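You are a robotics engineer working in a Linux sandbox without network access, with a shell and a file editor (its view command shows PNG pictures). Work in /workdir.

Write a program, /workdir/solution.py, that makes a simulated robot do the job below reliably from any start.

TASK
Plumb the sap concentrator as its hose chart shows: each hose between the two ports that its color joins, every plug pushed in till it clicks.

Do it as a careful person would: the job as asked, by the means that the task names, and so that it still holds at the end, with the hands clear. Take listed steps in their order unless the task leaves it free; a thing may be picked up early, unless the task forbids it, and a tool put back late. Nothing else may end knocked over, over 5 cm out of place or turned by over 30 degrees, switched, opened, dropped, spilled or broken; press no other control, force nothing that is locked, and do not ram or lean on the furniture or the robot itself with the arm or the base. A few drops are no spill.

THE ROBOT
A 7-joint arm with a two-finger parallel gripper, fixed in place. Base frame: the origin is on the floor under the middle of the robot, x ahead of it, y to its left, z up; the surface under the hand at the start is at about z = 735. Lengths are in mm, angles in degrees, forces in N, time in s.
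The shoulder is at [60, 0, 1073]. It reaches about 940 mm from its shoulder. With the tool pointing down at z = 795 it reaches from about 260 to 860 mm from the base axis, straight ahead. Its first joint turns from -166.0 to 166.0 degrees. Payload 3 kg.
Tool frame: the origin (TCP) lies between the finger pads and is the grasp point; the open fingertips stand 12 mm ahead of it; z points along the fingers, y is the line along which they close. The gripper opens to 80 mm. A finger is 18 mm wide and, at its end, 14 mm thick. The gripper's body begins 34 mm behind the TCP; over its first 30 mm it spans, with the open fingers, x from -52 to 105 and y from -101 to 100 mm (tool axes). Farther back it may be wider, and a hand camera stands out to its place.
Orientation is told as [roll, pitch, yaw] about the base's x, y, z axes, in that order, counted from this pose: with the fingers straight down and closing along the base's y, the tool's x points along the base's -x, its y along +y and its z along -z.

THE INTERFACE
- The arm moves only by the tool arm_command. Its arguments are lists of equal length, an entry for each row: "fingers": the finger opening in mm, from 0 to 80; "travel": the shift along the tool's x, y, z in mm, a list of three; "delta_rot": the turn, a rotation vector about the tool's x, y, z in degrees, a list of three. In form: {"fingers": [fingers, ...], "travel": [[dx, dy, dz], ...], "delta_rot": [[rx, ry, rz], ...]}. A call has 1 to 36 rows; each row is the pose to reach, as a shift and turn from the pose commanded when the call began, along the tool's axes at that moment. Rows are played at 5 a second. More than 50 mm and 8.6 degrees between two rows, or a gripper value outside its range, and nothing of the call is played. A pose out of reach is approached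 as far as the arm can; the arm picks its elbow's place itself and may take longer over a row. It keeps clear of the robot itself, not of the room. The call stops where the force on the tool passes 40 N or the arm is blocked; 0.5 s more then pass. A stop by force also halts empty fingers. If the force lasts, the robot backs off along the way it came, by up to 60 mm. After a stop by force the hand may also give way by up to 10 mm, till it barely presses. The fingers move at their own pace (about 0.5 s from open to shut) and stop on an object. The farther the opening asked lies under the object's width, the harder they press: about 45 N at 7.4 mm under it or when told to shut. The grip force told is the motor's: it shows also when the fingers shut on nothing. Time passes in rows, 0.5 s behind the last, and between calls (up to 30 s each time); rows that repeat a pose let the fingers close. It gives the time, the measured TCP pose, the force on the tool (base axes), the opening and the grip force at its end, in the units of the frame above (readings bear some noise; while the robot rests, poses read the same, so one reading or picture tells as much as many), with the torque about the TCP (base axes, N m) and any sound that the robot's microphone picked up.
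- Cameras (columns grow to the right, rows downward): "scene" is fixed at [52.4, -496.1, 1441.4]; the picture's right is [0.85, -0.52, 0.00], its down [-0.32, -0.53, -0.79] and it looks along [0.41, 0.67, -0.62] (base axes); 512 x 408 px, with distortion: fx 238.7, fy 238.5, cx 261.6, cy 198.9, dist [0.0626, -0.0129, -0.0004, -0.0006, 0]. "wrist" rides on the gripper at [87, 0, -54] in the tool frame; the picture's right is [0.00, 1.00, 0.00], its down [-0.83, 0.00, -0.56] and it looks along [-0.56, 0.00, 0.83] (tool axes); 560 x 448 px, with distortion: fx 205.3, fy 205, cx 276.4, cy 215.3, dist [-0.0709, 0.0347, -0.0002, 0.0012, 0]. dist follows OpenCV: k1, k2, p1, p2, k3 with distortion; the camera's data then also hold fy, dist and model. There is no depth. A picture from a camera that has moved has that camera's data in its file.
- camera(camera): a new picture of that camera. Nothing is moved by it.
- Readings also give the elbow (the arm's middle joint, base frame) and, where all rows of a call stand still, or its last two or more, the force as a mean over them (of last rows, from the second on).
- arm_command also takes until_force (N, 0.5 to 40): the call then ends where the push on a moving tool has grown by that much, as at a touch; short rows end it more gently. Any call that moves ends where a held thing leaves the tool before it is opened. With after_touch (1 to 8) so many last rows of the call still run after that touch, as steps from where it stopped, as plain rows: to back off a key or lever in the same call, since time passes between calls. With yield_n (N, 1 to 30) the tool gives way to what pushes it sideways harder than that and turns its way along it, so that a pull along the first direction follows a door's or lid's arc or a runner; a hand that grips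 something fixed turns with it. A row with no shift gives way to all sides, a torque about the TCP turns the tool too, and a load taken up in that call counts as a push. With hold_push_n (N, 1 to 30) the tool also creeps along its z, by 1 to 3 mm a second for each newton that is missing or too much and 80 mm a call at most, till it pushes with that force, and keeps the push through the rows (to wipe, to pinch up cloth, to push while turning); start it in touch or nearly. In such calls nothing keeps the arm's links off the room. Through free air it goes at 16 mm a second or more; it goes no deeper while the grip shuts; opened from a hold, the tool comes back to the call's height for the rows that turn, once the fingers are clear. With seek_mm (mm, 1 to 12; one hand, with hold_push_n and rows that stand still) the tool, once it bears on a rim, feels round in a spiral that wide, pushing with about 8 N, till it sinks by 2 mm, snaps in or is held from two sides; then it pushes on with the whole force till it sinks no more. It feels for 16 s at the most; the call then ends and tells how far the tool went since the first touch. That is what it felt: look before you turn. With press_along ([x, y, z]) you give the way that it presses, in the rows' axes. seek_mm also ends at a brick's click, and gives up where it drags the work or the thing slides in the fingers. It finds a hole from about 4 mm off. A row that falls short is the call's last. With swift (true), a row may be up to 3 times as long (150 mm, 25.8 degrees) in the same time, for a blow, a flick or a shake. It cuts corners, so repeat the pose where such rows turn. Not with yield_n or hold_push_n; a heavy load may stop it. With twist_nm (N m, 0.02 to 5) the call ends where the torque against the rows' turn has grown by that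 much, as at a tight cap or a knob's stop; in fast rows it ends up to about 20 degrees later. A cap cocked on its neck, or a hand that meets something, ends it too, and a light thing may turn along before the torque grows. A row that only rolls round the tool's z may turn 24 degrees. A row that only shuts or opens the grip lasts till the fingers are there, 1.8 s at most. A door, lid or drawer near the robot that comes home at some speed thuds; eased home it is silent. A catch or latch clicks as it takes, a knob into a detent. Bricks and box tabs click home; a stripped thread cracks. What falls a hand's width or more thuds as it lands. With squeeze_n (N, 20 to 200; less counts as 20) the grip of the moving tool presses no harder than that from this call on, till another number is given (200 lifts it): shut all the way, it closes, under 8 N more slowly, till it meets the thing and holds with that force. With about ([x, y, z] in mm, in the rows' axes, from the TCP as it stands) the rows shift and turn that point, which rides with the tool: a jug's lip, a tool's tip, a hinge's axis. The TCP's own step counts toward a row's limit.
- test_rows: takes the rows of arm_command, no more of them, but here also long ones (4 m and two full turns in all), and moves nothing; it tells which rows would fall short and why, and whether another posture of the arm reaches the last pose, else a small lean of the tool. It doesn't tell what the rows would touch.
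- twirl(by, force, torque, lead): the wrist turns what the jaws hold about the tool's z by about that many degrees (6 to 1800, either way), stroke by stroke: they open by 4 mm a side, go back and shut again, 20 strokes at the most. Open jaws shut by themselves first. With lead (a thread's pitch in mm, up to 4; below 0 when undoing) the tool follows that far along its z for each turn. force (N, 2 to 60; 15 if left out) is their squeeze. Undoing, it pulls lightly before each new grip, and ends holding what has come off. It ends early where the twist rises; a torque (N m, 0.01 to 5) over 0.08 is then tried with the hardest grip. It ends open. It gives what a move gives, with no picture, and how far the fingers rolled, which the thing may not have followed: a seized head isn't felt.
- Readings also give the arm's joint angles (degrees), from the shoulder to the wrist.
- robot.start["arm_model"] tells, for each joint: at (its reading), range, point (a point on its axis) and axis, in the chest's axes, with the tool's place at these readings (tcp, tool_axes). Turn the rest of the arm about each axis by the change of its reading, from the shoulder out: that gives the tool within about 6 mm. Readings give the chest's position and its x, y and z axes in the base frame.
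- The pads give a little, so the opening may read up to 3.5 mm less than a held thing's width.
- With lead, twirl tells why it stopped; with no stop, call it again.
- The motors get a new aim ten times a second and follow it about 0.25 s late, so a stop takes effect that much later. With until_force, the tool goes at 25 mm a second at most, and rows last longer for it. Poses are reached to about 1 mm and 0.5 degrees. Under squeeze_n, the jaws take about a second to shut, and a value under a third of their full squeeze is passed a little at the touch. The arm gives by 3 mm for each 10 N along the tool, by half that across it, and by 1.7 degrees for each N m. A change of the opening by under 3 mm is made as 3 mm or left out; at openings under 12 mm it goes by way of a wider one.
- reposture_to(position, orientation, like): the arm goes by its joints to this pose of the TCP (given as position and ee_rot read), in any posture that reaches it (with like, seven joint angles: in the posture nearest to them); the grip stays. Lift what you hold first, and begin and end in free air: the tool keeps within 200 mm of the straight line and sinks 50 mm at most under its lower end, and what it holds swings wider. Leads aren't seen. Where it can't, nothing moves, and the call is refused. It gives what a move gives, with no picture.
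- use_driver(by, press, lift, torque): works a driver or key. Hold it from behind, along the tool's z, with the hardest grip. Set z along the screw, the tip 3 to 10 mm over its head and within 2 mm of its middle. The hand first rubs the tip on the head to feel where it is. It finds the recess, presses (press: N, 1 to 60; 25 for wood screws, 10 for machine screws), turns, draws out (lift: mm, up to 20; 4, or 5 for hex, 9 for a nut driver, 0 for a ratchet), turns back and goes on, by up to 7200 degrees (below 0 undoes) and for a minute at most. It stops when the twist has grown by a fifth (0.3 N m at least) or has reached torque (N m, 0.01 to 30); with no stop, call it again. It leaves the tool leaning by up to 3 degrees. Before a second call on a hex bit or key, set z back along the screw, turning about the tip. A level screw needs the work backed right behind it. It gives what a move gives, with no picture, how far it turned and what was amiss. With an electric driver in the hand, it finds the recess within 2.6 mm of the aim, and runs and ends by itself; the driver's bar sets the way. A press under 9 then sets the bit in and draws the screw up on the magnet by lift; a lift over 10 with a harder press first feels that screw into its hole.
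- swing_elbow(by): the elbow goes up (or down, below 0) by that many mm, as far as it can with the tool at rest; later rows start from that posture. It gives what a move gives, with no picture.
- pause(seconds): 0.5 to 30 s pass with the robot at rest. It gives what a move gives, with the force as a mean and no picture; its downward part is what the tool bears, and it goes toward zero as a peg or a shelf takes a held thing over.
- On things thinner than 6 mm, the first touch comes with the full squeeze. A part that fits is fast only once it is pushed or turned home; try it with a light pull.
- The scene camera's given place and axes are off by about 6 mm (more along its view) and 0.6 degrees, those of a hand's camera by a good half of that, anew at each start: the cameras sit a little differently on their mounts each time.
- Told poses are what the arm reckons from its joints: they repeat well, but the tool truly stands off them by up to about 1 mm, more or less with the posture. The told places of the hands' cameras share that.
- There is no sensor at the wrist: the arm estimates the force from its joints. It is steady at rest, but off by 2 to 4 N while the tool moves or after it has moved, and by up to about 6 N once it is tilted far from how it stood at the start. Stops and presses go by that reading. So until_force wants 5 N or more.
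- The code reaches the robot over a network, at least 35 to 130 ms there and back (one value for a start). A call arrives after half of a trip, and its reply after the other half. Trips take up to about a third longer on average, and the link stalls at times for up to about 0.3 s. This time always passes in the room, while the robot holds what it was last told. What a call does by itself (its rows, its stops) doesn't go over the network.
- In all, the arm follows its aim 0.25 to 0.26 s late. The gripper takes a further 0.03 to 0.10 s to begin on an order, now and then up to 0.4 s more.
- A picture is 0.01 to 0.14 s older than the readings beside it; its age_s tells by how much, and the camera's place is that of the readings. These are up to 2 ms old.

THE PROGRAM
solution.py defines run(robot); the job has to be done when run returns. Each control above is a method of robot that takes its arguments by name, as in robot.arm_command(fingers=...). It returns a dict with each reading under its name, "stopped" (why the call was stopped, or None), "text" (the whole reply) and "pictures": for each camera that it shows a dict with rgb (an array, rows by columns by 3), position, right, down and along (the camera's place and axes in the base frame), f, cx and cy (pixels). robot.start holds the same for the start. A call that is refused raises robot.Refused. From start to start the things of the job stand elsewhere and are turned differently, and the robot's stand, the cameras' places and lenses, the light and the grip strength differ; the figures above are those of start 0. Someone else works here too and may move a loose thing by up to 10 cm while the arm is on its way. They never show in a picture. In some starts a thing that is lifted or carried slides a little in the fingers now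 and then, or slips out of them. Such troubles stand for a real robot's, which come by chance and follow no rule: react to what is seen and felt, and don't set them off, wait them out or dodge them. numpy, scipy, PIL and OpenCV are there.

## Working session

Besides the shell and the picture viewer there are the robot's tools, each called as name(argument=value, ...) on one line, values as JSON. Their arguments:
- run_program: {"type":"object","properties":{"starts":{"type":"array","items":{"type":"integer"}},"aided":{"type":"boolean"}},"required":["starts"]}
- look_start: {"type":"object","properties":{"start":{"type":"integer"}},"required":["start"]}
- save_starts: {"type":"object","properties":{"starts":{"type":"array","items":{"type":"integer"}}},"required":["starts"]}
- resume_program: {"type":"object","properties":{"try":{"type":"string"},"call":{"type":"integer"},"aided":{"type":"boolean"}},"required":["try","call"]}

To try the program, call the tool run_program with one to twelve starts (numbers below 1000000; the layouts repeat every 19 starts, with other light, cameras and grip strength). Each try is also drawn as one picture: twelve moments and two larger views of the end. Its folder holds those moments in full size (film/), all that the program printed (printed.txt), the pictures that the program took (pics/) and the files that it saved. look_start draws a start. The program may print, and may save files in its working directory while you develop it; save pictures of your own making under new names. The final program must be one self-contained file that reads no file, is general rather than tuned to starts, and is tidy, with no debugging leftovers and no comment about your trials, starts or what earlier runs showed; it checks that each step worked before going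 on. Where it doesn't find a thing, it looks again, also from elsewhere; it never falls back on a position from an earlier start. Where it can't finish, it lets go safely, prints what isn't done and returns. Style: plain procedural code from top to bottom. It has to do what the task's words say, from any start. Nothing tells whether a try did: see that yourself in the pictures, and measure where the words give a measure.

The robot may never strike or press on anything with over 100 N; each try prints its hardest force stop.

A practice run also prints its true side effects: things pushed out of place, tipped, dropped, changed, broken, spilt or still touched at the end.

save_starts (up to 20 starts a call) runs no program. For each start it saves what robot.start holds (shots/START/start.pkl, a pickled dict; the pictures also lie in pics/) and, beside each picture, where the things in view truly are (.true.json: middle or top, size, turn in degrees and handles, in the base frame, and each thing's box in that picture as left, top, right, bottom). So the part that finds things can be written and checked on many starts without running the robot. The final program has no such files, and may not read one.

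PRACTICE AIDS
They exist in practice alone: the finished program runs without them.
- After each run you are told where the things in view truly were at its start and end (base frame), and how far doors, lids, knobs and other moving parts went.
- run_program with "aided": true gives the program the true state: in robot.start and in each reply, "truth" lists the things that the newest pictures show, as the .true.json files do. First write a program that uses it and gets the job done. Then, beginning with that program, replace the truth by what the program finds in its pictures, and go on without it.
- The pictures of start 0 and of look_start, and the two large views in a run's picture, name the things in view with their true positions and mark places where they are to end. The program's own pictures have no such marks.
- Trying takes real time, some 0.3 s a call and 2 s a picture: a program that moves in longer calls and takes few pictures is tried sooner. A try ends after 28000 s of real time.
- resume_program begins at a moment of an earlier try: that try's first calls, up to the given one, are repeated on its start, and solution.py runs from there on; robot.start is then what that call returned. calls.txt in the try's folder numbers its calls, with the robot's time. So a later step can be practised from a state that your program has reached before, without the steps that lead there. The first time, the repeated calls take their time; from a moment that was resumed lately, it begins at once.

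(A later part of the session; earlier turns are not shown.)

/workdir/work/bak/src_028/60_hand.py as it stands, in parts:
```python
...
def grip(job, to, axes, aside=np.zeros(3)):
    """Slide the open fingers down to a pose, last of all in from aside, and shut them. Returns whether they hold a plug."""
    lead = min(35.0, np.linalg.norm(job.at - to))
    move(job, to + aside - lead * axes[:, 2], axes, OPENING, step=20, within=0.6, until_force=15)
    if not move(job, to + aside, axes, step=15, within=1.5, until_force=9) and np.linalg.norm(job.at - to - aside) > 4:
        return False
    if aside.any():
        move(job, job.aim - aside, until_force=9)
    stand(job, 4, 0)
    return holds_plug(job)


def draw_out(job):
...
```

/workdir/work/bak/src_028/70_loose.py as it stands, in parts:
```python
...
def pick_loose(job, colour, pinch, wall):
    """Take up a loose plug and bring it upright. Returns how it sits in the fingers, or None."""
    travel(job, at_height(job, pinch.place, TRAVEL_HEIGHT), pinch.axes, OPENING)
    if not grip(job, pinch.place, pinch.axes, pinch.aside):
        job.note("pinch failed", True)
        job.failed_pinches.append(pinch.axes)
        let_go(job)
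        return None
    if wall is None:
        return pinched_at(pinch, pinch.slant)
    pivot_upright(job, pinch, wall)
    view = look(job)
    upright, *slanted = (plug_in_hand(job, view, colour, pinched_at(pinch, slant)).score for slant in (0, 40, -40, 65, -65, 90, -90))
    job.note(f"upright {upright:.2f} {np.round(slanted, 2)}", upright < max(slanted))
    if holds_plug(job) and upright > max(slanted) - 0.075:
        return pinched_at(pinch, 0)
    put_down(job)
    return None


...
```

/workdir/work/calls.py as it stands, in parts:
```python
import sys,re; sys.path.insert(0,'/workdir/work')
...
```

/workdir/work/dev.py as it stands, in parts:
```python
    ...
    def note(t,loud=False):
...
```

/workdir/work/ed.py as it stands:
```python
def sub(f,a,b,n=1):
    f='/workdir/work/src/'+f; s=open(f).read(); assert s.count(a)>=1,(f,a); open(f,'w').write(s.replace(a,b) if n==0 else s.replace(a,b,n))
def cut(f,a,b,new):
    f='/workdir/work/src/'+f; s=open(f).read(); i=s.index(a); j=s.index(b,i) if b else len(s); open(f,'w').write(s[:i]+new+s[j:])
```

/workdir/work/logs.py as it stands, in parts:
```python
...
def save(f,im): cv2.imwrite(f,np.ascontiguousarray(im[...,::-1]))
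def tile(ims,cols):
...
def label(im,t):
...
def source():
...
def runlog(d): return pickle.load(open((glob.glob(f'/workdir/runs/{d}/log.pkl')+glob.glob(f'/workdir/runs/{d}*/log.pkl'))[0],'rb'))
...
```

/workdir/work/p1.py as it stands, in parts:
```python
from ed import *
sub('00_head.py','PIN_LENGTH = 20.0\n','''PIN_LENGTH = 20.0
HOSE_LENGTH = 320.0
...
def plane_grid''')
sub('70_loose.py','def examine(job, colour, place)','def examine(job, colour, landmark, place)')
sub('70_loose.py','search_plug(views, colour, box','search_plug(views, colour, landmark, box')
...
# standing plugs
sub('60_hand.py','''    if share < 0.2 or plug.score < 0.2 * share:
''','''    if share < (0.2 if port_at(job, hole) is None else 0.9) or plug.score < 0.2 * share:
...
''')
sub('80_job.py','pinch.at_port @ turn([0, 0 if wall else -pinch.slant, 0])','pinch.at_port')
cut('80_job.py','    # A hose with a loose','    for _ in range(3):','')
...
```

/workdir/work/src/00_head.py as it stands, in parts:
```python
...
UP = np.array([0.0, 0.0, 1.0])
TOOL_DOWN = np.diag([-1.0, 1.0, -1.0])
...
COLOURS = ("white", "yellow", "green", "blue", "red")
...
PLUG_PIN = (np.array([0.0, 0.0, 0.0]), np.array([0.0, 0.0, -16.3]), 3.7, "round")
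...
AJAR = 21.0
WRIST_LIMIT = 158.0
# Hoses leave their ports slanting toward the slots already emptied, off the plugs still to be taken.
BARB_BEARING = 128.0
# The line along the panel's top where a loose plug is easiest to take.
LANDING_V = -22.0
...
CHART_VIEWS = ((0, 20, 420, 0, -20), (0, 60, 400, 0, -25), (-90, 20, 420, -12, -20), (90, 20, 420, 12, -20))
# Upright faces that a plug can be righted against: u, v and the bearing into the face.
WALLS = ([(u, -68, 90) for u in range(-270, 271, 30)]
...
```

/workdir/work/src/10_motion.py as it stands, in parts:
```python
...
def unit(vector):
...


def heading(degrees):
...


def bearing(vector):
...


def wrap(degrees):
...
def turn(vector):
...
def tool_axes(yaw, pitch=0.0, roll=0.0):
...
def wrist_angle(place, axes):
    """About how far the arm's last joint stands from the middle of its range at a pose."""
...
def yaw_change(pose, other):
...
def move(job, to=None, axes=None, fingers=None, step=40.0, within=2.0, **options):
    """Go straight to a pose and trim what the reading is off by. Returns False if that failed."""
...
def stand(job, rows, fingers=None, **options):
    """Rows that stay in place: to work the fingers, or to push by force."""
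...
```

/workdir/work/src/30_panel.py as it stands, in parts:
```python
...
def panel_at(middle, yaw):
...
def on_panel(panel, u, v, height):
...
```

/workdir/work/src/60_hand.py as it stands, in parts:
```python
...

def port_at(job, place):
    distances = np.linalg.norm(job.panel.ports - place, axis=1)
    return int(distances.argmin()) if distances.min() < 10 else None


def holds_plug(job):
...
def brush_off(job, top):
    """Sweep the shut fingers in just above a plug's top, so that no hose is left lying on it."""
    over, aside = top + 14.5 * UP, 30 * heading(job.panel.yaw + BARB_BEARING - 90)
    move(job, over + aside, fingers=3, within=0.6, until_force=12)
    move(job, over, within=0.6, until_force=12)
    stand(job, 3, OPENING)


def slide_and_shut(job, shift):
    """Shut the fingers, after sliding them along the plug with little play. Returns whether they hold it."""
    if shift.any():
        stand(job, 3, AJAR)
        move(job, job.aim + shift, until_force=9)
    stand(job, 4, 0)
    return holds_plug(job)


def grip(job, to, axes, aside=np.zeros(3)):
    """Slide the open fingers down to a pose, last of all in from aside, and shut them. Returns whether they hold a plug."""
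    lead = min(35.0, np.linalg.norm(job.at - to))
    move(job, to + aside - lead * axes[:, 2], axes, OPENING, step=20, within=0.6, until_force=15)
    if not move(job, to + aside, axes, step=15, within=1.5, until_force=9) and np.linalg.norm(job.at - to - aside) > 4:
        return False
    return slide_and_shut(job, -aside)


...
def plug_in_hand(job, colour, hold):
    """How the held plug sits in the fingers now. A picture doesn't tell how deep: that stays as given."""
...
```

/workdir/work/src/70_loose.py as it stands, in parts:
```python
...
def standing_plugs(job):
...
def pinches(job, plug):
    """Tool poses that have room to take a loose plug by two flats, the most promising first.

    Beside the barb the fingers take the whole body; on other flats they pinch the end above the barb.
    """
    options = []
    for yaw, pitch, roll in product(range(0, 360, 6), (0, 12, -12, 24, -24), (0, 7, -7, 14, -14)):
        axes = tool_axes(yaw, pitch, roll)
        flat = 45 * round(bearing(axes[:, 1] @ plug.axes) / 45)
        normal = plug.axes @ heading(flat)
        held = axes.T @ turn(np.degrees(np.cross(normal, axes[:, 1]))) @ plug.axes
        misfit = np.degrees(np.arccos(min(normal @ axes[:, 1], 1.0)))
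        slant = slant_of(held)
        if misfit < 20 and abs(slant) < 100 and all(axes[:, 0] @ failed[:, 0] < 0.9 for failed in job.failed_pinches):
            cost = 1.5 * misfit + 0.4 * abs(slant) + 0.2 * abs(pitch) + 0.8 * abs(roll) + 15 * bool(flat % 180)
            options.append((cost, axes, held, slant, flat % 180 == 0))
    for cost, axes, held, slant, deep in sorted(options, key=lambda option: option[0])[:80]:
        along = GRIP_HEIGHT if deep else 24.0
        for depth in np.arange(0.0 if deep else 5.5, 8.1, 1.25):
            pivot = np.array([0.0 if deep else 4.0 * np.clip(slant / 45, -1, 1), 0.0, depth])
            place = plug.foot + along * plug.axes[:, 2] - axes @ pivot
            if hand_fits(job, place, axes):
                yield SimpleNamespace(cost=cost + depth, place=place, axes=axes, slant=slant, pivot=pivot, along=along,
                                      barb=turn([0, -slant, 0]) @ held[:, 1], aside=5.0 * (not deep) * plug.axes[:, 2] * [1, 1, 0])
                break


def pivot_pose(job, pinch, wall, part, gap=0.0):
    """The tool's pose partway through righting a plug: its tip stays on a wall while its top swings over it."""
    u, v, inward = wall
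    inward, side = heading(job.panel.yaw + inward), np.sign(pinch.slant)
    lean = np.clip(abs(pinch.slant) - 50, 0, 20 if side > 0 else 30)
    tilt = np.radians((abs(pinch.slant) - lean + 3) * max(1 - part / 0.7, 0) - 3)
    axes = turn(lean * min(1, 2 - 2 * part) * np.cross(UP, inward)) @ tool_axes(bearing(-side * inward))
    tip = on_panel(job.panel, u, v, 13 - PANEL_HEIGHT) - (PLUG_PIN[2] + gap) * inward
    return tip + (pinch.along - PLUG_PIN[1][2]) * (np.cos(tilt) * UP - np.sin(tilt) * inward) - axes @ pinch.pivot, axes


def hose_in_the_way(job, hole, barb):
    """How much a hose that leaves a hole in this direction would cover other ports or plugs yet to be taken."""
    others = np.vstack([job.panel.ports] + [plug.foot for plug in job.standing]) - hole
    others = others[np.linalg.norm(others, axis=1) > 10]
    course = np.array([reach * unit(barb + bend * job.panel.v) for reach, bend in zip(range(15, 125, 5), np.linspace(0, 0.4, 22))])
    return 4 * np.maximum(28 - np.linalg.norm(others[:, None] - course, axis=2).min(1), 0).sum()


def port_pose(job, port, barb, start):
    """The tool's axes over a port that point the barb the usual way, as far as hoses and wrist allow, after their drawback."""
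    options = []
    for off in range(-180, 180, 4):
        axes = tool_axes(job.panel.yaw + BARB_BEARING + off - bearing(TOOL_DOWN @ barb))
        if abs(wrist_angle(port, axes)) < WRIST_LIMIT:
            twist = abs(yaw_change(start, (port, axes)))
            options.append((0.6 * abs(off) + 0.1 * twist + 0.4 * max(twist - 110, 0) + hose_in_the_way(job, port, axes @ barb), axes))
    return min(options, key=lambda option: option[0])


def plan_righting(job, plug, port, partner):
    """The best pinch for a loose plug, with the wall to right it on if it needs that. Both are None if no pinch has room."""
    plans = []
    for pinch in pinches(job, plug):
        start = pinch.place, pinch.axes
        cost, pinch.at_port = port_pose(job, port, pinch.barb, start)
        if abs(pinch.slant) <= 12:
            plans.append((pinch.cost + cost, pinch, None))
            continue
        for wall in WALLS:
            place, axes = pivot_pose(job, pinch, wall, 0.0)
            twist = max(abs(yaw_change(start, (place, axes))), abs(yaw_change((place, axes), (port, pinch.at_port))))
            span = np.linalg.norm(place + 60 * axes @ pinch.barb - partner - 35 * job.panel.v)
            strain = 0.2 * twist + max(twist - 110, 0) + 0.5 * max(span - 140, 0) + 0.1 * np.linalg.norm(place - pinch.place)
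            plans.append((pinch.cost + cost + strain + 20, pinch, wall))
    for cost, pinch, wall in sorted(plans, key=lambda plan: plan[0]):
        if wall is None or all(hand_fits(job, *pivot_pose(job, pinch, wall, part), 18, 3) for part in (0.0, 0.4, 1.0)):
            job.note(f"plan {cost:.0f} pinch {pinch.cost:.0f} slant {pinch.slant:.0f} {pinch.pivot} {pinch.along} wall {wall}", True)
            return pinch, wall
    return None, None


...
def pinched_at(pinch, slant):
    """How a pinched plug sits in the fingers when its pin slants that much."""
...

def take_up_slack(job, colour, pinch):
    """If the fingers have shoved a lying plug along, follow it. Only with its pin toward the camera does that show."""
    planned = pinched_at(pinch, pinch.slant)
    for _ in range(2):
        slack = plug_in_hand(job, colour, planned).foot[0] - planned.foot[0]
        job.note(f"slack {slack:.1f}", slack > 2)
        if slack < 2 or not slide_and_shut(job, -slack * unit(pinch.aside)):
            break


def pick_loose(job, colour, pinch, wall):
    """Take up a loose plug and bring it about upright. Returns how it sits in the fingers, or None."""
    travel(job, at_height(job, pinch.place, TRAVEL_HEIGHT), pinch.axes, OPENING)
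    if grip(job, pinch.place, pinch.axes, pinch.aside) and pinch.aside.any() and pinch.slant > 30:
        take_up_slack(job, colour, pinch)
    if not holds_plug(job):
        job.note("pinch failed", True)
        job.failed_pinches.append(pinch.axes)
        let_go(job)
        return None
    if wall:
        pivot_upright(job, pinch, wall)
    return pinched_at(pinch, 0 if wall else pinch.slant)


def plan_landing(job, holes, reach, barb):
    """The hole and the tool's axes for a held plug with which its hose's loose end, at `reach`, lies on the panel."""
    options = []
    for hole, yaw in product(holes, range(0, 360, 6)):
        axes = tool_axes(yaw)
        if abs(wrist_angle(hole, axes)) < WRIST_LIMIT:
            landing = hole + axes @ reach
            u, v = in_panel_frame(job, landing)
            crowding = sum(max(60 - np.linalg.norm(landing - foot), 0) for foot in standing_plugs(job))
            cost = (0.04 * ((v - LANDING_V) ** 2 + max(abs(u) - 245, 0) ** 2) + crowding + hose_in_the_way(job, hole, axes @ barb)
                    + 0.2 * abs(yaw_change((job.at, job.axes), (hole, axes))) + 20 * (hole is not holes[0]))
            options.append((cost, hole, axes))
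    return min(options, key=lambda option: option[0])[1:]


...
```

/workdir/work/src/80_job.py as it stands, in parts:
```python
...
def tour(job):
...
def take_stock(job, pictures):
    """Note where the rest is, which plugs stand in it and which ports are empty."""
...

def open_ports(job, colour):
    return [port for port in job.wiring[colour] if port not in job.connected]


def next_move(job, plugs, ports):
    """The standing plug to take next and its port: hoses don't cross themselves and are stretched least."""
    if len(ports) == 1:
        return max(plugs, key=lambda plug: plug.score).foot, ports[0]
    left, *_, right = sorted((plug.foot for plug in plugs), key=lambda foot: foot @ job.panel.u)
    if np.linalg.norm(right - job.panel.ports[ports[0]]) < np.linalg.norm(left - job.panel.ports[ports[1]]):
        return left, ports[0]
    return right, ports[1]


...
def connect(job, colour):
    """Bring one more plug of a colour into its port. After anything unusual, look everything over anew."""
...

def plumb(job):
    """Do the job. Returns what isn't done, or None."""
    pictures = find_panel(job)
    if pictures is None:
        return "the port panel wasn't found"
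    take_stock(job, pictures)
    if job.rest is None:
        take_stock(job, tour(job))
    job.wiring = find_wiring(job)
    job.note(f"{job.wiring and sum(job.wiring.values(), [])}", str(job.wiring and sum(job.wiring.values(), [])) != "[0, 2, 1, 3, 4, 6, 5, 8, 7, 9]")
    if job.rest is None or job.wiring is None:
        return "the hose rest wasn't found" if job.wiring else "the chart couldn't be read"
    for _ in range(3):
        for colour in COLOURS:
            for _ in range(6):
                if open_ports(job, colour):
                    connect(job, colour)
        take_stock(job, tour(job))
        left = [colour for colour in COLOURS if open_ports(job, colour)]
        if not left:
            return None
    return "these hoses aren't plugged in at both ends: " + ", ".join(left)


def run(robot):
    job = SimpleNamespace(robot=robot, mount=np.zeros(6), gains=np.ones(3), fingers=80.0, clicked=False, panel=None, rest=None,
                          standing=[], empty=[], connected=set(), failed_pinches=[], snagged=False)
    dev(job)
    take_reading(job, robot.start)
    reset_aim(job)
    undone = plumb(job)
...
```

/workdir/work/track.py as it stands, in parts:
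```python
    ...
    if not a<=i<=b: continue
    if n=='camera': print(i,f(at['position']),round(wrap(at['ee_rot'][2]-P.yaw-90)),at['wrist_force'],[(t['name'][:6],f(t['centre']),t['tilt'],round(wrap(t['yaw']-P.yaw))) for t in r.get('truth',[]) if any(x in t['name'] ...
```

```bash
cd /workdir/work; python3 v1.py w 031_start33 031_start39 031_start42; cut -c1-150 ../runs/031_start33/notes.txt
```

```text
15 stock wyyggbbrr [0, 1, 2, 3, 4, 5, 6, 7, 8, 9] t=16.4 uvh=[-304.2   78.1  159.9] w=80.0 F=[-0.1, 0.9, 0.5]  
33 loose white s0.49 uvh [-330.   40.  -17.] tilt 90 top 55 barb -35 el 13 t=39.4 uvh=[-340.    26.    84.6] w=80.0 F=[0.7, -0.6, -1.1]  
35 above 0.87 1.00 t=44.3 uvh=[-220.   138.5   95.1] w=30.9 F=[-0.2, -1.5, 0.5]  
37 pick white s0.85 yaw 24 h-0 t=46.0 uvh=[-220.6   63.7   80.1] w=30.9 F=[1.3, 1.4, -1.8]  
45 lay [-221.   63.    0.] barb -141 -> [-170.   -34.8   -0.2] t=66.6 uvh=[-221.1   63.1  299.9] w=16.6 F=[-0.8, 0.6, -0.4]  
49 held s0.89 [ 2.1 -0.5 -0. ] p3 z21 true [-0. -0. -1.] t3 t=81.5 uvh=[-221.4   63.3   84.4] w=16.6 F=[-0.4, -1.6, -0.5]  
55 port None False d20.8 t=105.5 uvh=[-222.8   61.    20.2] w=16.6 F=[-2.2, -0.3, 8.5]  mean force: [0.33, -0.29, 7.12] the tool went since the first 
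71 stock wyyggbbrr [1, 2, 3, 4, 5, 6, 7, 8, 9] t=125.8 uvh=[-310.3   78.4  159.5] w=79.6 F=[-0.6, -2.0, -0.6]  
73 above 0.69 0.84 t=128.4 uvh=[-262.3   73.2   95.3] w=31.5 F=[-0.7, 0.3, 0.2]  
73 not there t=128.4 uvh=[-262.3   73.2   95.3] w=31.5 F=[-0.7, 0.3, 0.2]  
92 loose white s0.44 uvh [-165.  -31.   10.] tilt 89 top 143 barb 52 el 26 t=144.2 uvh=[-156.   -50.1   84.6] w=79.6 F=[1.5, -1.2, 1.7]  
92 plan 173 pinch 85 slant 77 [4. 0. 8.] 24.0 wall (-369, 50, 0) t=144.2 uvh=[-156.   -50.1   84.6] w=79.6 F=[1.5, -1.2, 1.7]  
99 slack 0.7 t=158.1 uvh=[-187.2  -20.    15.4] w=16.6 F=[-0.9, 0.3, -0.6]  mean force: [-0.93, 0.32, -0.58]
110 held s0.38 [-4.5 -1.3 -0.2] p11 z38 true [-1. -0. -4.] t2 t=202.4 uvh=[-142.7  -13.2   83.4] w=15.7 F=[0.0, -0.7, -0.4]  
117 port 2 True d25.4 t=215.1 uvh=[-146.2    0.6   32.6] w=15.7 F=[0.8, -1.8, 3.2] stopped in row 2: it sank and bears again, or is held from two side
132 stock wyyggbbrr [0, 3, 4, 5, 6, 7, 8, 9] t=233.5 uvh=[-310.5   80.8  159.3] w=80.0 F=[-0.2, -0.7, 2.0]  
134 above 0.91 1.00 t=236.6 uvh=[-222.9  136.3   94. ] w=30.9 F=[-1.2, 0.1, 0.6]  
137 pick white s0.91 yaw 162 h-0 t=242.6 uvh=[-224.7   60.6   79.7] w=30.9 F=[0.8, 1.1, 0.4]  
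147 held s0.77 [ 0.5  0.1 -0. ] p-1 z21 true [-0. -0. -0.] t1 t=259.0 uvh=[-261.5    0.4   84.5] w=16.6 F=[9.6, -6.3, -4.4]  
157 port 0 False d16.8 t=282.5 uvh=[-262.2    1.3   23.9] w=16.6 F=[0.9, -1.2, 4.9] stopped in row 4: the force on the tool passed its limit at 42 N (
173 stock yyggbbrr [3, 4, 5, 6, 7, 8, 9] t=301.3 uvh=[-310.2   78.6  159.2] w=79.7 F=[1.3, -3.1, -0.3]  stops so far: 1, the hardest at 42 N
175 above 0.79 1.00 t=304.1 uvh=[-263.    74.1   94.3] w=30.7 F=[0.5, 0.9, -1.2]  stops so far: 1, the hardest at 42 N
177 pick white s0.75 yaw -111 h0 t=307.0 uvh=[-262.1   -2.2   78.9] w=30.7 F=[1.0, 0.8, 0.8]  stops so far: 1, the hardest at 42 N
185 held s0.81 [-5.4 -0.8 -0. ] p1 z21 true [-11.  -2.  -6.] t1 t=322.1 uvh=[-2.635e+02 -2.000e-01  8.510e+01] w=17.9 F=[-0.5, -0.4, 0.9]  stops so fa
193 port 0 True d25.8 t=341.9 uvh=[-264.2    1.7   15. ] w=17.9 F=[-0.3, 3.7, 29.7]  heard: snap stops so far: 1, the hardest at 42 N
211 stock yyggbbrr [1, 3, 4, 5, 6, 7, 8, 9] t=366.2 uvh=[-310.1   79.3  160.2] w=80.0 F=[-1.2, -1.9, -0.8]  stops so far: 1, the hardest at 42 N
213 above 0.54 1.00 t=369.8 uvh=[-97.1 137.3  94.6] w=31.3 F=[-0.7, -1.4, 0.7]  stops so far: 1, the hardest at 42 N
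215 pick yellow s0.62 yaw -3 h-0 t=371.1 uvh=[-97.5  59.   79.5] w=31.3 F=[1.0, 2.4, -1.0]  stops so far: 1, the hardest at 42 N
225 held s0.81 [ 0.4  0.4 -0. ] p-3 z22 true [-1.  0.  0.] t0 t=386.5 uvh=[-84.1   0.1  85.1] w=16.6 F=[1.6, -0.3, 1.3]  stops so far: 1, the hardest 
231 port 3 True d20.4 t=399.2 uvh=[-83.5  -0.1  21.5] w=16.6 F=[-1.1, -0.4, 3.5] stopped in row 2: it sank and bears again, or is held from two sides;
236 above 0.68 1.00 t=404.9 uvh=[-169.7  138.4   94.2] w=30.6 F=[2.1, -0.5, 0.3]  stops so far: 1, the hardest at 42 N
238 pick yellow s0.68 yaw -12 h0 t=406.4 uvh=[-171.4   59.4   79.9] w=30.6 F=[0.2, 0.7, -0.9]  stops so far: 1, the hardest at 42 N
247 held s0.88 [-1.   0.4 -0. ] p-2 z20 true [-3. -0. -1.] t2 t=421.0 uvh=[-201.1    0.    84.7] w=16.6 F=[2.3, 0.5, 0.3]  stops so far: 1, the hardes
252 port 1 True d20.5 t=430.2 uvh=[-199.1   -2.    20. ] w=16.6 F=[-0.1, 1.7, 1.3] stopped in row 2: it sank and bears again, or is held from two side
256 end {0, 1, 2, 3} t=435.9 uvh=[-310.    80.   160.1] w=80.0 F=[0.2, -1.9, -2.0]  stops so far: 1, the hardest at 42 N
```

View /workdir/work/g.png

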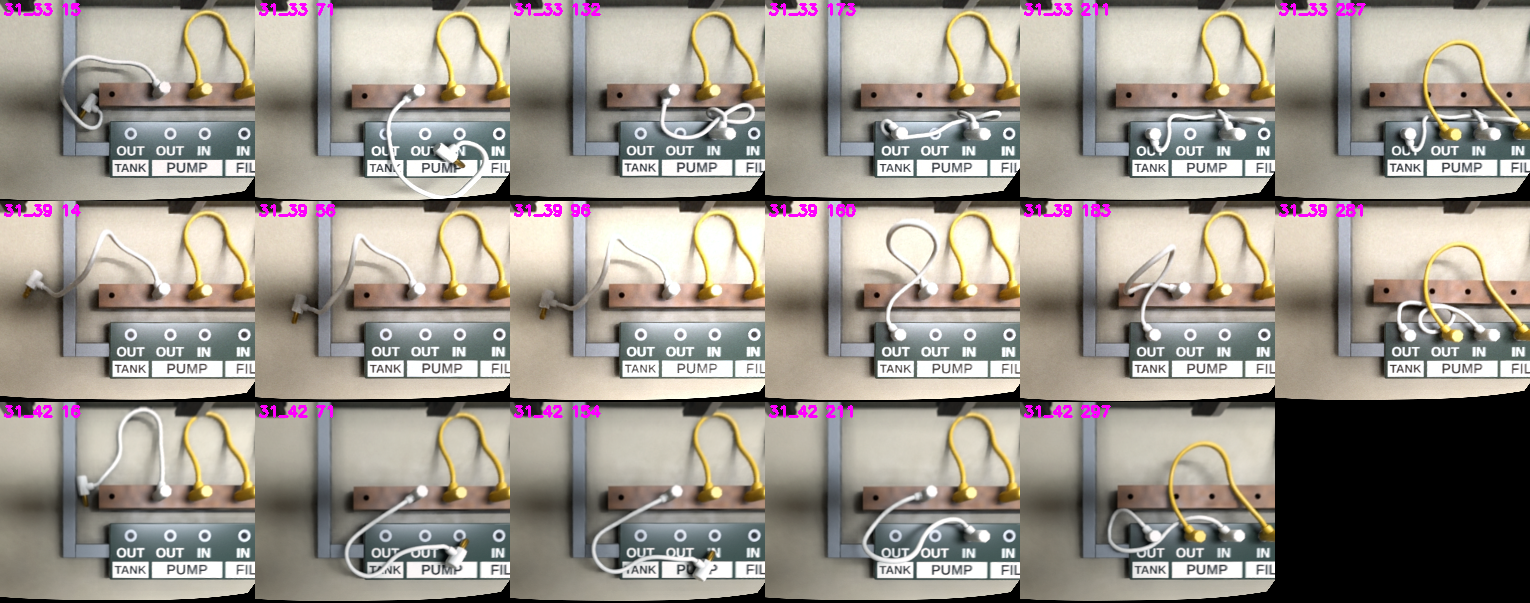

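```bash
cd /workdir/work; cat > wind.py <<'E'
import sys,re; sys.path.insert(0,'/workdir/work')
from logs import *
exec(source())
# cumulative tool yaw during each hold
for run in sys.argv[1:]:
    L=runlog(run); c=L[0][1]; P=panel_at(c['middle'],c['yaw']); held=False; print(run)
    for i,(n,k,r) in enumerate(L):
        if 'position' not in r: continue
        h=n=='arm_command' and k['fingers'][-1]==0 and r['width']>12
        q=r['joint angles']; y=r['ee_rot'][2]; d=np.array(r['position'])-P.middle; uv=np.round([d@P.u,d@P.v]).astype(int).tolist()
        if h and not held: cum=0; path=[]; i0=i; uv0=uv; tag=k['tag']
        elif h:
            dy=wrap(y-py); dq=(q[0]-pq[0])-(q[6]-pq[6]); dy+=360*round((dq-dy)/360); cum+=dy
            if abs(dy)>15: path.append(round(cum))
        if held and not h and (path or i-i0>4) and uv0[0]*(1 if '-r' in run else 1)<1e9 and abs(uv0[0])>140: print('  ',i0,tag[:12],uv0,'->',uv,path,round(cum))
        held=h; py=y; pq=q
E
python3 wind.py 031_start39 019_start1 021_start39 031_start33 031_start42 | grep -v 'pick [ygbr]'; grep -h "pick white\|loose white\|plan" ../runs/031_start39/notes.txt | cut -c1-90
```

```text
031_start39
   125 plan 186 pin [-416, 69] -> [-266, -1] [99, 137] 137
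   192 pick white [-221, 64] -> [-146, -1] [-16] -16
   328 plan 4 pinch [-202, 0] -> [-202, 0] [] 0
   425 plan 6 pinch [-200, -2] -> [-201, 0] [] 5
019_start1
   39 plan 172 pin [-414, 105] -> [-272, 0] [111] 109
   79 pick white [-219, 63] -> [-146, 0] [38] 37
021_start39
   42 plan 165 pin [-415, 105] -> [-263, -31] [111] 111
   169 plan 147 pin [-271, -53] -> [-381, -10] [44] 45
031_start33
   42 pick white [-222, 62] -> [-222, 61] [105] 104
   98 plan 173 pin [-187, -20] -> [-146, 1] [33, 68] 68
   142 pick white [-225, 61] -> [-262, 1] [-124] -123
   181 pick white [-261, 0] -> [-265, 1] [149] 150
031_start42
   43 pick white [-222, 61] -> [-221, 60] [129] 129
   107 slack 9.1 [-159, -31] -> [-137, 9] [39, -9] -7
   178 plan 144 pin [-179, -63] -> [-147, 0] [39, -9] -9
   218 pick white [-221, 62] -> [-269, 6] [-64] -61
32 loose white s0.68 uvh [-423.   81.  -17.] tilt 88 top 58 barb -33 el 13 t=39.1 uvh=[-43
32 plan 185 pinch 81 slant 77 [4.   0.   6.75] 24.0 wall (-369, 80, 0) t=39.1 uvh=[-430.1 
74 loose white s0.58 uvh [-404.   40.  -16.] tilt 87 top 72 barb -20 el 23 t=91.4 uvh=[-41
74 plan 301 pinch 92 slant -83 [-4.  0.  8.] 24.0 wall (-210, -68, 90) t=91.4 uvh=[-415.4 
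116 loose white s0.57 uvh [-416.   48.  -17.] tilt 85 top 73 barb -18 el 12 t=148.5 uvh=[-
116 plan 186 pinch 84 slant 99 [4. 0. 8.] 24.0 wall (-369, -10, 0) t=148.5 uvh=[-428.7   2
164 pick white s0.70 yaw 18 h0 t=239.3 uvh=[-220.    62.5   79.7] w=31.5 F=[0.4, -0.7, 0.6
187 pick white s0.96 yaw 66 h-0 t=268.3 uvh=[-222.9   63.1   79.5] w=31.7 F=[0.3, 1.1, 1.0
324 plan 4 pinch 4 slant -4 [0. 0. 0.] 21.0 wall None t=490.5 uvh=[-208.1    2.3   84.8] w
419 plan 6 pinch 5 slant -6 [0. 0. 0.] 21.0 wall None t=660.2 uvh=[-199.7   -5.8   85.7] w
```

```bash
cd /workdir/work
python3 calls.py 031_start39 33 40 | cut -c1-200;  python3 calls.py 031_start39 75 80 | cut -c1-200; python3 calls.py 031_start42 93 108 | cut -c1-200; sed -i "s/t\['tilt'\]/t.get('tilt')/; s/t\['yaw'\]/t.get('yaw',0)/" track.py; python3 track.py 031_start42 'white hose plug' 90 122 | cut -c1-150;  python3 - <<'E'
import sys; sys.path.insert(0,'/workdir/work')
from logs import *
ims=[]
for run,I in (('031_start39',(32,74,116,126)),('031_start42',(89,91,100,104,120,129))):
  L=runlog(run)
  for i in I:
    if L[i][0]=='camera': ims.append(label(cv2.resize(L[i][2]['pictures']['wrist']['rgb'][130:370,156:396],None,fx=1.3,fy=1.3,interpolation=cv2.INTER_CUBIC),i))
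save('g.png',tile(ims[:15],5))
E
```

```text
33 (5, 31.0, [-42.3, -14.8, 0.0])  [173.0, 744.7, 845.6] [0.1, 11.8, 24.1] w 31.5 0.0 F [-2.1, -2.7, 0.6]  
34 (5, 31.0, [-24.8, -1.0, 58.1]) {'until_force': 15} [184.0, 748.4, 783.5] [0.1, 11.8, 24.2] w 31.5 0.0 F [0.7, -1.2, 0.4]  
35 (2, 31.0, [-1.0, 0.6, -0.9]) {'until_force': 15} [185.2, 749.3, 784.3] [-0.2, 12.2, 24.1] w 31.5 0.0 F [-0.1, -1.2, -0.1]  
36 (4, 31.0, [0.0, -0.0, 35.0]) {'until_force': 9} [178.3, 746.3, 750.6] [-0.3, 12.2, 24.1] w 31.5 0.0 F [1.2, -0.8, 1.5]  
37 (3, 21.0, [0.0, 0.0, 0.0])  [178.4, 746.2, 750.9] [-0.5, 12.2, 23.6] w 21.6 0.0 F [1.1, -0.4, 1.2]  
38 (2, 21.0, [4.8, 1.0, 1.0]) {'until_force': 9} [173.6, 745.2, 750.3] [-0.4, 12.2, 23.6] w 21.6 0.6 F [1.5, -1.4, 0.3]  
39 (4, 0.0, [0.0, 0.0, 0.0])  [173.7, 745.2, 750.4] [-0.4, 12.2, 23.6] w 0.0 28.0 F [1.6, -1.6, 0.1]  
40 (3, 31.0, [0.0, 0.0, 0.0])  [173.7, 745.2, 750.4] [-0.4, 12.2, 23.6] w 31.0 0.0 F [1.6, -1.7, 0.2]  
75 (13, 31.0, [-20.7, -7.4, 0.0])  [135.0, 697.2, 846.5] [0.0, 0.1, 133.8] w 31.4 0.0 F [-1.3, -1.2, 1.3]  
76 (13, 31.0, [6.8, -20.9, 0.0])  [155.5, 706.7, 846.4] [-7.1, 0.1, -137.7] w 31.4 0.1 F [-2.2, -2.0, 0.0]  
77 (4, 31.0, [4.8, 12.7, 57.7]) {'until_force': 15} [162.5, 705.9, 787.2] [-7.0, 0.1, -137.8] w 31.4 0.0 F [-0.6, -1.2, 2.3]  
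78 (2, 31.0, [-0.9, -0.4, -0.1]) {'until_force': 15} [161.0, 705.5, 787.5] [-7.0, 0.1, -137.8] w 31.4 0.1 F [0.5, -0.8, 1.8]  
79 (4, 31.0, [0.0, 0.0, 35.0]) {'until_force': 9} [159.6, 706.7, 772.8] [-6.9, 0.1, -137.8] w 31.4 0.1 F [-0.2, 1.0, 3.0] stopped in row 3: the force on the tool changed by as much as was aske 
80 (3, 31.0, [0.0, 0.0, 0.0])  [159.7, 706.6, 772.8] [-7.0, 0.1, -137.8] w 31.4 0.1 F [-0.4, 0.8, 3.0]  
93 (3, 31.0, [-31.2, 0.1, 23.4]) {'until_force': 15} [261.2, 428.8, 812.3] [0.0, 24.0, -174.0] w 30.8 0.1 F [1.1, 3.0, 2.5]  
94 (2, 31.0, [-0.8, 0.3, 0.1]) {'until_force': 15} [260.0, 428.3, 811.0] [0.0, 24.0, -174.0] w 30.8 0.1 F [1.5, 3.6, 2.1]  
95 (2, 31.0, [0.8, -0.1, -0.6]) {'until_force': 15} [260.7, 427.6, 812.1] [0.0, 24.0, -174.0] w 30.8 0.1 F [1.4, 4.0, 1.8]  
96 (4, 31.0, [-0.2, -0.9, 35.2]) {'until_force': 9} [274.6, 430.7, 780.1] [0.0, 24.0, -174.0] w 30.8 0.0 F [-1.7, 4.1, 1.3]  
97 (3, 21.0, [0.0, 0.0, 0.0])  [274.6, 430.7, 780.2] [0.0, 24.0, -174.0] w 20.9 0.0 F [-1.7, 4.0, 1.2]  
98 (2, 21.0, [4.3, -0.1, 1.9]) {'until_force': 9} [279.0, 431.4, 780.2] [0.0, 24.0, -174.0] w 20.9 0.1 F [-1.1, 4.8, 0.6]  
99 (4, 0.0, [0.0, 0.0, 0.0])  [278.9, 431.4, 780.2] [0.0, 24.0, -174.0] w 15.6 43.6 F [-1.2, 4.8, 0.7]  
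100 cam plan 144 pinch 49 sl
101 (3, 21.0, [0.0, 0.0, 0.0])  [278.9, 431.4, 780.3] [0.0, 24.0, -174.0] w 20.5 0.1 F [-1.2, 4.8, 0.6]  
102 (2, 21.0, [5.9, -0.1, 2.6]) {'until_force': 9} [285.5, 432.2, 780.1] [0.0, 24.0, -174.0] w 20.5 0.0 F [-1.2, 5.4, 0.1]  
103 (4, 0.0, [0.0, 0.0, 0.0])  [285.4, 432.2, 780.1] [0.0, 23.9, -173.9] w 15.6 43.7 F [-1.3, 5.6, 0.2]  
104 cam slack 6.4
105 (3, 21.0, [0.0, 0.0, 0.0])  [285.4, 432.2, 780.1] [0.0, 23.9, -173.9] w 20.5 0.1 F [-1.1, 5.4, 0.3]  
106 (2, 21.0, [8.3, -0.2, 3.7]) {'until_force': 9} [294.6, 433.2, 780.1] [0.0, 23.9, -173.9] w 20.5 0.2 F [-1.2, 4.6, 0.4]  
107 (4, 0.0, [0.0, 0.0, 0.0])  [294.5, 433.2, 780.1] [0.0, 23.9, -173.9] w 15.6 43.9 F [-1.2, 4.5, 0.6]  
108 (4, 0.0, [26.7, -0.8, -60.4]) {'until_force': 18} [294.0, 433.4, 846.0] [0.1, 23.9, -173.9] w 15.6 44.1 F [0.8, 2.5, -0.4]  
91 [-140, -14, 85] 0 [-0.4, 4.1, 1.0] [('white ', [-157, -23, 9], 77, 43), ('white ', [-225, 57, 6], 5, 123)]
100 [-169, -44, 19] 141 [-1.2, 4.8, 0.7] [('white ', [-156, -20, 10], 78, 46), ('white ', [-225, 57, 6], 5, 124)]
104 [-165, -39, 19] 141 [-1.3, 5.6, 0.2] [('white ', [-151, -13, 9], 78, 51), ('white ', [-225, 57, 6], 5, 124)]
120 [-142, -12, 85] 132 [-0.6, 1.8, 2.2] [('white ', [-147, -11, 56], 17, 43), ('white ', [-225, 57, 6], 5, 124)]
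```

View /workdir/work/g.png

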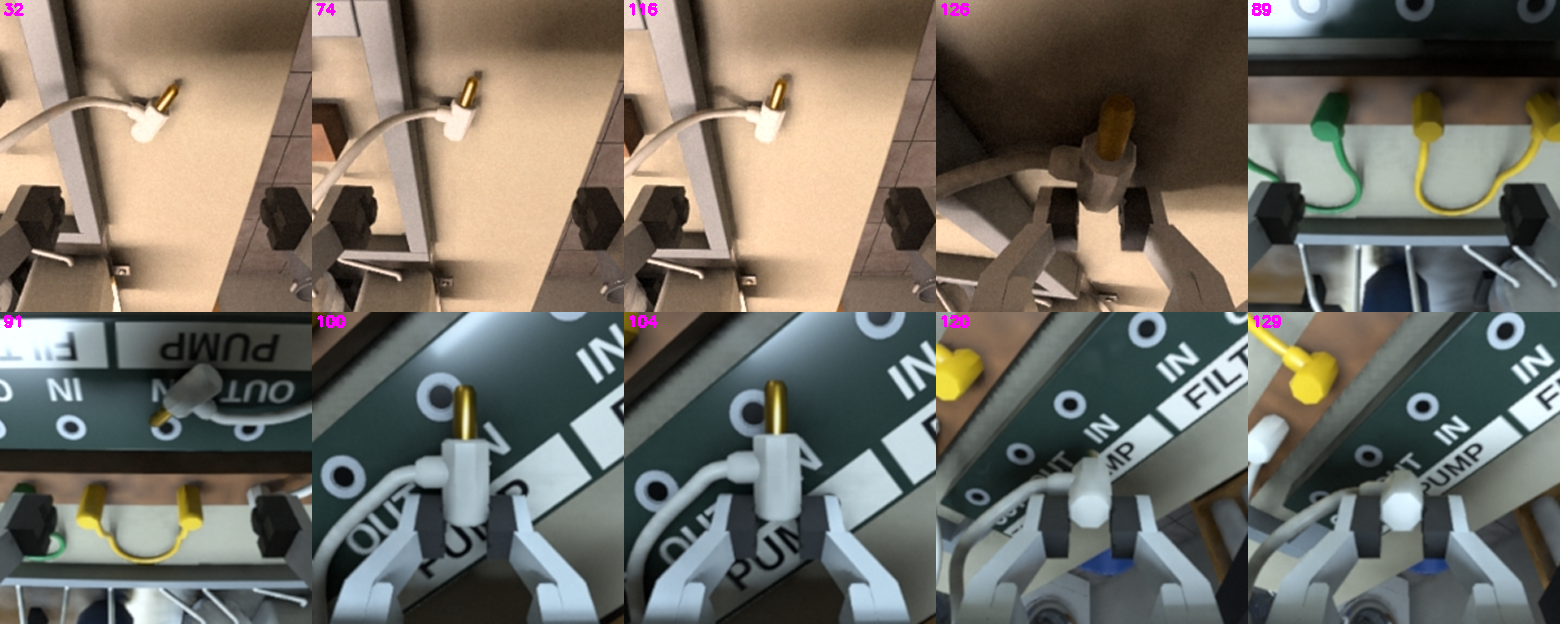

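```bash
cd /workdir/work; cp -r src bak/src_031
cat > p2.py <<'E'
from ed import *
sub('00_head.py','''# Hoses leave their ports slanting toward the slots already emptied, off the plugs still to be taken.
BARB_BEARING = 128.0
''','''# Hoses leave their ports slanting this much toward the slots already emptied, off the plugs still to be taken.
HOSE_SLANT = 38.0
''')
cut('00_head.py','# Upright faces',None,'''# Upright faces that a plug can be righted against: u, v, the height of their top edge and the bearing into them.
WALLS = ([(u, -68, 0, 90) for u in range(-270, 271, 30)]
         + [(side * 369, v, -6, 90 + side * 90) for side in (-1, 1) for v in range(-10, 171, 30)])
''')
sub('60_hand.py','def port_at(job','''def usual_barb(job):
    return job.panel.yaw + 90 + job.way * HOSE_SLANT


def open_ports(job, colour):
    return [port for port in job.wiring[colour] if port not in job.connected]


def open_colours(job):
    return [colour for colour in COLOURS if open_ports(job, colour)]


def port_at(job''')
cut('80_job.py','def open_ports','def next_move','')
sub('60_hand.py','heading(job.panel.yaw + BARB_BEARING - 90)','heading(usual_barb(job) - 90 * job.way)')
cut('60_hand.py','def slide_and_shut','def grip(job','')
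sub('60_hand.py','''    return slide_and_shut(job, -aside)
''','''    if aside.any():
        stand(job, 3, AJAR)
        move(job, job.aim - aside, until_force=9)
    stand(job, 4, 0)
    return holds_plug(job)
''')
cut('70_loose.py','def pivot_pose','def plan_righting','''def pivot_pose(job, pinch, wall, part, gap=0.0):
    """The tool's pose partway through righting a plug: its tip stays on a wall while its top swings over it."""
    u, v, edge, inward = wall
    inward, side = heading(job.panel.yaw + inward), np.sign(pinch.slant)
    lean = np.clip(abs(pinch.slant) - 50, 0, 20 if side > 0 else 30)
    tilt = np.radians(np.interp(part, [0, 0.7], [abs(pinch.slant) - lean, 0 if side > 0 else -3]))
    axes = turn(lean * min(1, 2 - 2 * part) * np.cross(UP, inward)) @ tool_axes(bearing(-side * inward))
    tip = on_panel(job.panel, u, v, edge - 7) - (PLUG_PIN[2] + gap) * inward
    return tip + (pinch.along - PLUG_PIN[1][2]) * (np.cos(tilt) * UP - np.sin(tilt) * inward) - axes @ pinch.pivot, axes


def hose_in_the_way(job, hole, barb, places):
    """How much a hose that leaves a hole in this direction would run over other places."""
    course = np.array([reach * unit(barb + bend * job.panel.v) for reach, bend in zip(range(15, 125, 5), np.linspace(0, 0.4, 22))])
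    return sum(4 * max(28 - np.linalg.norm(hole + course - place, axis=1).min(), 0) for place in places if np.linalg.norm(place - hole) > 10)


def port_pose(job, port, barb, start):
    """The tool's best axes over a port, after their drawback. The last hose is just twisted as little as can be."""
    places = list(job.panel.ports) + [plug.foot for plug in job.standing]
    order = 0.3 if len(open_colours(job)) > 1 else 0.03
    options = []
    for off in range(-180, 180, 4):
        axes = tool_axes(usual_barb(job) + off - bearing(TOOL_DOWN @ barb))
        if abs(wrist_angle(port, axes)) < WRIST_LIMIT:
            twist = abs(yaw_change(start, (port, axes)))
            options.append((order * abs(off) + 0.1 * twist + max(twist - 110, 0) + hose_in_the_way(job, port, axes @ barb, places), axes))
    return min(options, key=lambda option: option[0])


''')
sub('70_loose.py','failed[:, 0] < 0.9 for','failed[:, 0] < 0.95 for')
cut('70_loose.py','def take_up_slack','def pick_loose','''def allow_for_shove(job, colour, pinch):
    """The fingers may have shoved the plug along before they shut. It then pivots about a point nearer to its top."""
    planned = pinched_at(pinch, pinch.slant)
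    shove = np.clip(plug_in_hand(job, colour, planned).foot[0] - planned.foot[0], -2, 8)
    job.note(f"shove {shove:.1f}", shove > 3)
    pinch.pivot, pinch.along = pinch.pivot - shove / 2 * planned.axes[:, 2], pinch.along + shove / 2


''')
cut('70_loose.py','    if grip(job, pinch.place','        job.note("pinch failed"','''    if not grip(job, pinch.place, pinch.axes, pinch.aside):
''')
sub('70_loose.py','''    if wall:
        pivot_upright''','''    if pinch.aside.any() and pinch.slant > 30:
        allow_for_shove(job, colour, pinch)
    if wall:
        pivot_upright''')
sub('70_loose.py','''crowding + hose_in_the_way(job, hole, axes @ barb)
                    + 0.2 * abs(yaw_change((job.at, job.axes), (hole, axes))) + 20 * (hole is not holes[0]))''','''crowding
                    + hose_in_the_way(job, hole, axes @ barb, standing_plugs(job))
                    + 0.2 * abs(yaw_change((job.at, job.axes), (hole, axes))) + 20 * (port_at(job, hole) is None))''')
cut('80_job.py','    for _ in range(3):\n        for colour in COLOURS','def run(robot)','''    order = plan_order(job)
    for _ in range(3):
        for colour in order:
            for _ in range(6):
                if open_ports(job, colour):
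                    connect(job, colour)
        take_stock(job, tour(job))
        if not open_colours(job):
            return None
    return "these hoses aren't plugged in at both ends: " + ", ".join(open_colours(job))


''')
sub('80_job.py','def plumb(job):','''def plan_order(job):
    """Work along the rest toward a hose with a loose plug. It goes last, as it may come to lie in loops over other ports."""
    loose = [colour for colour in COLOURS if sum(plug.colour == colour for plug in job.standing) < 2]
    job.way = -1 if loose and loose[-1] in COLOURS[:2] else 1
    return sorted(COLOURS[::job.way], key=lambda colour: colour in loose)


def plumb(job):''')
sub('80_job.py','snagged=False)','snagged=False, way=1)')
E
python3 p2.py; sed -i 's/snagged=False)/snagged=False,way=1)/' dev.py; ./mk.sh
```

```text
(no output)
```

run_program(starts=[33,39,42], aided=true)

```text
start 33: the program ran to its end; ended at 521 s after 311 calls; force stops 0; side effects: none; picture: runs/032_start33/film.png
truly, at the start (base frame, mm): white hose middle [257.0, 545.0, 768.0]; white hose plug middle [224.0, 533.0, 744.0], turned 100.0 degrees; white hose plug middle [318.0, 477.0, 766.0], turned -20.0 degrees; yellow hose middle [443.0, 468.0, 751.0]; yellow hose plug middle [359.0, 435.0, 766.0], turned -45.0 degrees; yellow hose plug middle [410.0, 384.0, 766.0], turned -45.0 degrees; green hose middle [533.0, 378.0, 751.0]; green hose plug middle [450.0, 345.0, 766.0], turned -45.0 degrees; green hose plug middle [501.0, 294.0, 766.0], turned -45.0 degrees; blue hose middle [624.0, 287.0, 751.0]; blue hose plug middle [540.0, 254.0, 766.0], turned -45.0 degrees; blue hose plug middle [591.0, 203.0, 766.0], turned -45.0 degrees; red hose middle [714.0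, 197.0, 751.0]; red hose plug middle [631.0, 164.0, 766.0], turned -45.0 degrees; red hose plug middle [682.0, 113.0, 766.0], turned -45.0 degrees; hose rest middle [472.0, 316.0, 748.0], turned -45.0 degrees
truly, at the end (base frame, mm): white hose middle [260.0, 438.0, 776.0]; white hose plug middle [244.0, 453.0, 766.0], turned -162.0 degrees; white hose plug middle [326.0, 380.0, 766.0], turned -18.0 degrees; yellow hose middle [407.0, 406.0, 771.0]; yellow hose plug middle [291.0, 414.0, 766.0], turned -82.0 degrees; yellow hose plug middle [373.0, 332.0, 766.0], turned -83.0 degrees; green hose middle [528.0, 284.0, 774.0]; green hose plug middle [411.0, 294.0, 766.0], turned -79.0 degrees; green hose plug middle [493.0, 212.0, 766.0], turned -83.0 degrees; blue hose middle [584.0, 223.0, 772.0]; blue hose plug middle [455.0, 250.0, 766.0], turned -83.0 degrees; blue hose plug middle [575.0, 130.0, 766.0], turned -82.0 degrees; red hose middle [649.0, 158.0, 770.0]; red hose plug middle [531.0, 173.0, 766.0], turned -99.0 degrees; red hose plug middle [618.0, 87.0, 766.0], turned -83.0 degrees; hose rest middle [471.0, 318.0, 748.0], turned -45.0 degrees
198 loose white s0.51 uvh [-331.   39.  -17.] tilt 90 top 56 barb -34 el 8 
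254 loose white s0.60 uvh [-253.  -43.    6.] tilt 89 top 43 barb -47 el -32 
254 plan 210 pinch 74 slant -90 [-4.  0.  8.] 24.0 wall (-120, -68, 0, 90) 
273 held s0.73 [ 3.3 -0.7 -0. ] p-5 z33 true [-2.  2. -1.] t1 
All ten plugs have clicked into their ports.

start 39: the program ran to its end; ended at 482 s after 299 calls; force stops 0; side effects: none; picture: runs/032_start39/film.png
truly, at the start (base frame, mm): white hose middle [238.0, 668.0, 785.0]; yellow hose middle [407.0, 574.0, 751.0]; yellow hose plug middle [324.0, 542.0, 766.0], turned -45.0 degrees; yellow hose plug middle [375.0, 491.0, 766.0], turned -45.0 degrees; green hose middle [498.0, 484.0, 751.0]; green hose plug middle [414.0, 451.0, 766.0], turned -45.0 degrees; green hose plug middle [465.0, 400.0, 766.0], turned -45.0 degrees; blue hose middle [588.0, 393.0, 751.0]; blue hose plug middle [505.0, 361.0, 766.0], turned -45.0 degrees; blue hose plug middle [556.0, 310.0, 766.0], turned -45.0 degrees; red hose middle [679.0, 303.0, 751.0]; red hose plug middle [595.0, 270.0, 766.0], turned -45.0 degrees; red hose plug middle [646.0, 219.0, 766.0], turned -45.0 degrees
truly, at the end (base frame, mm): white hose middle [251.0, 454.0, 794.0]; white hose plug middle [208.0, 559.0, 766.0], turned -172.0 degrees; white hose plug middle [290.0, 477.0, 766.0], turned -175.0 degrees; yellow hose middle [372.0, 511.0, 771.0]; yellow hose plug middle [256.0, 521.0, 766.0], turned -83.0 degrees; yellow hose plug middle [338.0, 438.0, 766.0], turned -83.0 degrees; green hose middle [492.0, 390.0, 774.0]; green hose plug middle [376.0, 401.0, 766.0], turned -79.0 degrees; green hose plug middle [458.0, 318.0, 766.0], turned -83.0 degrees; blue hose middle [549.0, 328.0, 772.0]; blue hose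 plug middle [420.0, 356.0, 766.0], turned -83.0 degrees; blue hose plug middle [540.0, 236.0, 766.0], turned -82.0 degrees; red hose middle [614.0, 264.0, 770.0]; red hose plug middle [496.0, 279.0, 766.0], turned -99.0 degrees; red hose plug middle [582.0, 194.0, 766.0], turned -82.0 degrees; hose rest middle [436.0, 422.0, 748.0], turned -45.0 degrees
26 snag t=41.9 uvh=[291.8  60.8  83.4] w=0.0 F=[1.2, -1.6, -1.1] stopped in row 2: the held thing 
44 pick red s0.76 yaw -6 h18 
51 held s0.81 [ 4.1  1.  -0.1] p7 z21 true [ 3. -0. -1.] t11 
227 loose white s0.68 uvh [-423.   81.  -18.] tilt 88 top 59 barb -31 el 11 
227 plan 171 pinch 72 slant 76 [4. 0. 8.] 24.0 wall (-369, 80, -6, 0) 
245 held s0.47 [-0.2  0.9 -0.2] p-11 z36 true [-2. -0.  0.] t7 
All ten plugs have clicked into their ports.

start 42: the program ran to its end; ended at 512 s after 322 calls; force stops 0; side effects: none; picture: runs/032_start42/film.png
truly, at the start (base frame, mm): white hose middle [353.0, 623.0, 751.0]; white hose plug middle [244.0, 630.0, 745.0], turned -160.0 degrees; white hose plug middle [320.0, 545.0, 766.0], turned -50.0 degrees; yellow hose middle [443.0, 539.0, 751.0]; yellow hose plug middle [359.0, 506.0, 766.0], turned -45.0 degrees; yellow hose plug middle [410.0, 455.0, 766.0], turned -45.0 degrees; green hose middle [533.0, 448.0, 751.0]; green hose plug middle [450.0, 415.0, 766.0], turned -45.0 degrees; green hose plug middle [501.0, 365.0, 766.0], turned -45.0 degrees; blue hose middle [624.0, 358.0, 751.0]; blue hose plug middle [540.0, 325.0, 766.0], turned -45.0 degrees; blue hose plug middle [591.0, 274.0, 766.0], turned -45.0 degrees; red hose middle [714.0, 267.0, 751.0]; red hose plug middle [631.0, 234.0, 766.0], turned -45.0 degrees; red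 hose plug middle [682.0, 184.0, 766.0], turned -45.0 degrees; hose rest middle [472.0, 387.0, 748.0], turned -45.0 degrees
truly, at the end (base frame, mm): white hose middle [345.0, 536.0, 779.0]; white hose plug middle [248.0, 527.0, 766.0], turned -105.0 degrees; white hose plug middle [326.0, 450.0, 766.0], turned -24.0 degrees; yellow hose middle [407.0, 476.0, 771.0]; yellow hose plug middle [291.0, 485.0, 766.0], turned -82.0 degrees; yellow hose plug middle [373.0, 403.0, 766.0], turned -83.0 degrees; green hose middle [527.0, 354.0, 774.0]; green hose plug middle [411.0, 365.0, 766.0], turned -79.0 degrees; green hose plug middle [493.0, 283.0, 766.0], turned -83.0 degrees; blue hose middle [584.0, 293.0, 772.0]; blue hose plug middle [455.0, 321.0, 766.0], turned -83.0 degrees; blue hose plug middle [575.0, 201.0, 766.0], turned -82.0 degrees; red hose middle [650.0, 228.0, 770.0]; red hose plug middle [532.0, 243.0, 766.0], turned -98.0 degrees; red hose plug middle [618.0, 158.0, 766.0], turned -83.0 degrees; hose rest middle [472.0, 388.0, 748.0], turned -45.0 degrees
208 loose white s0.60 uvh [-335.   72.  -13.] tilt 75 top 99 barb -2 el 36 
246 above 0.67 0.77 
246 not there 
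264 loose white s0.54 uvh [-248.  -26.   10.] tilt 77 top 118 barb 26 el 7 
264 plan 165 pinch 57 slant 53 [4.  0.  5.5] 24.0 wall (-369, -10, -6, 0) 
286 held s0.57 [-0.1  0.1 -0.1] p-5 z32 true [-1.  0. -0.] t1 
All ten plugs have clicked into their ports.
```

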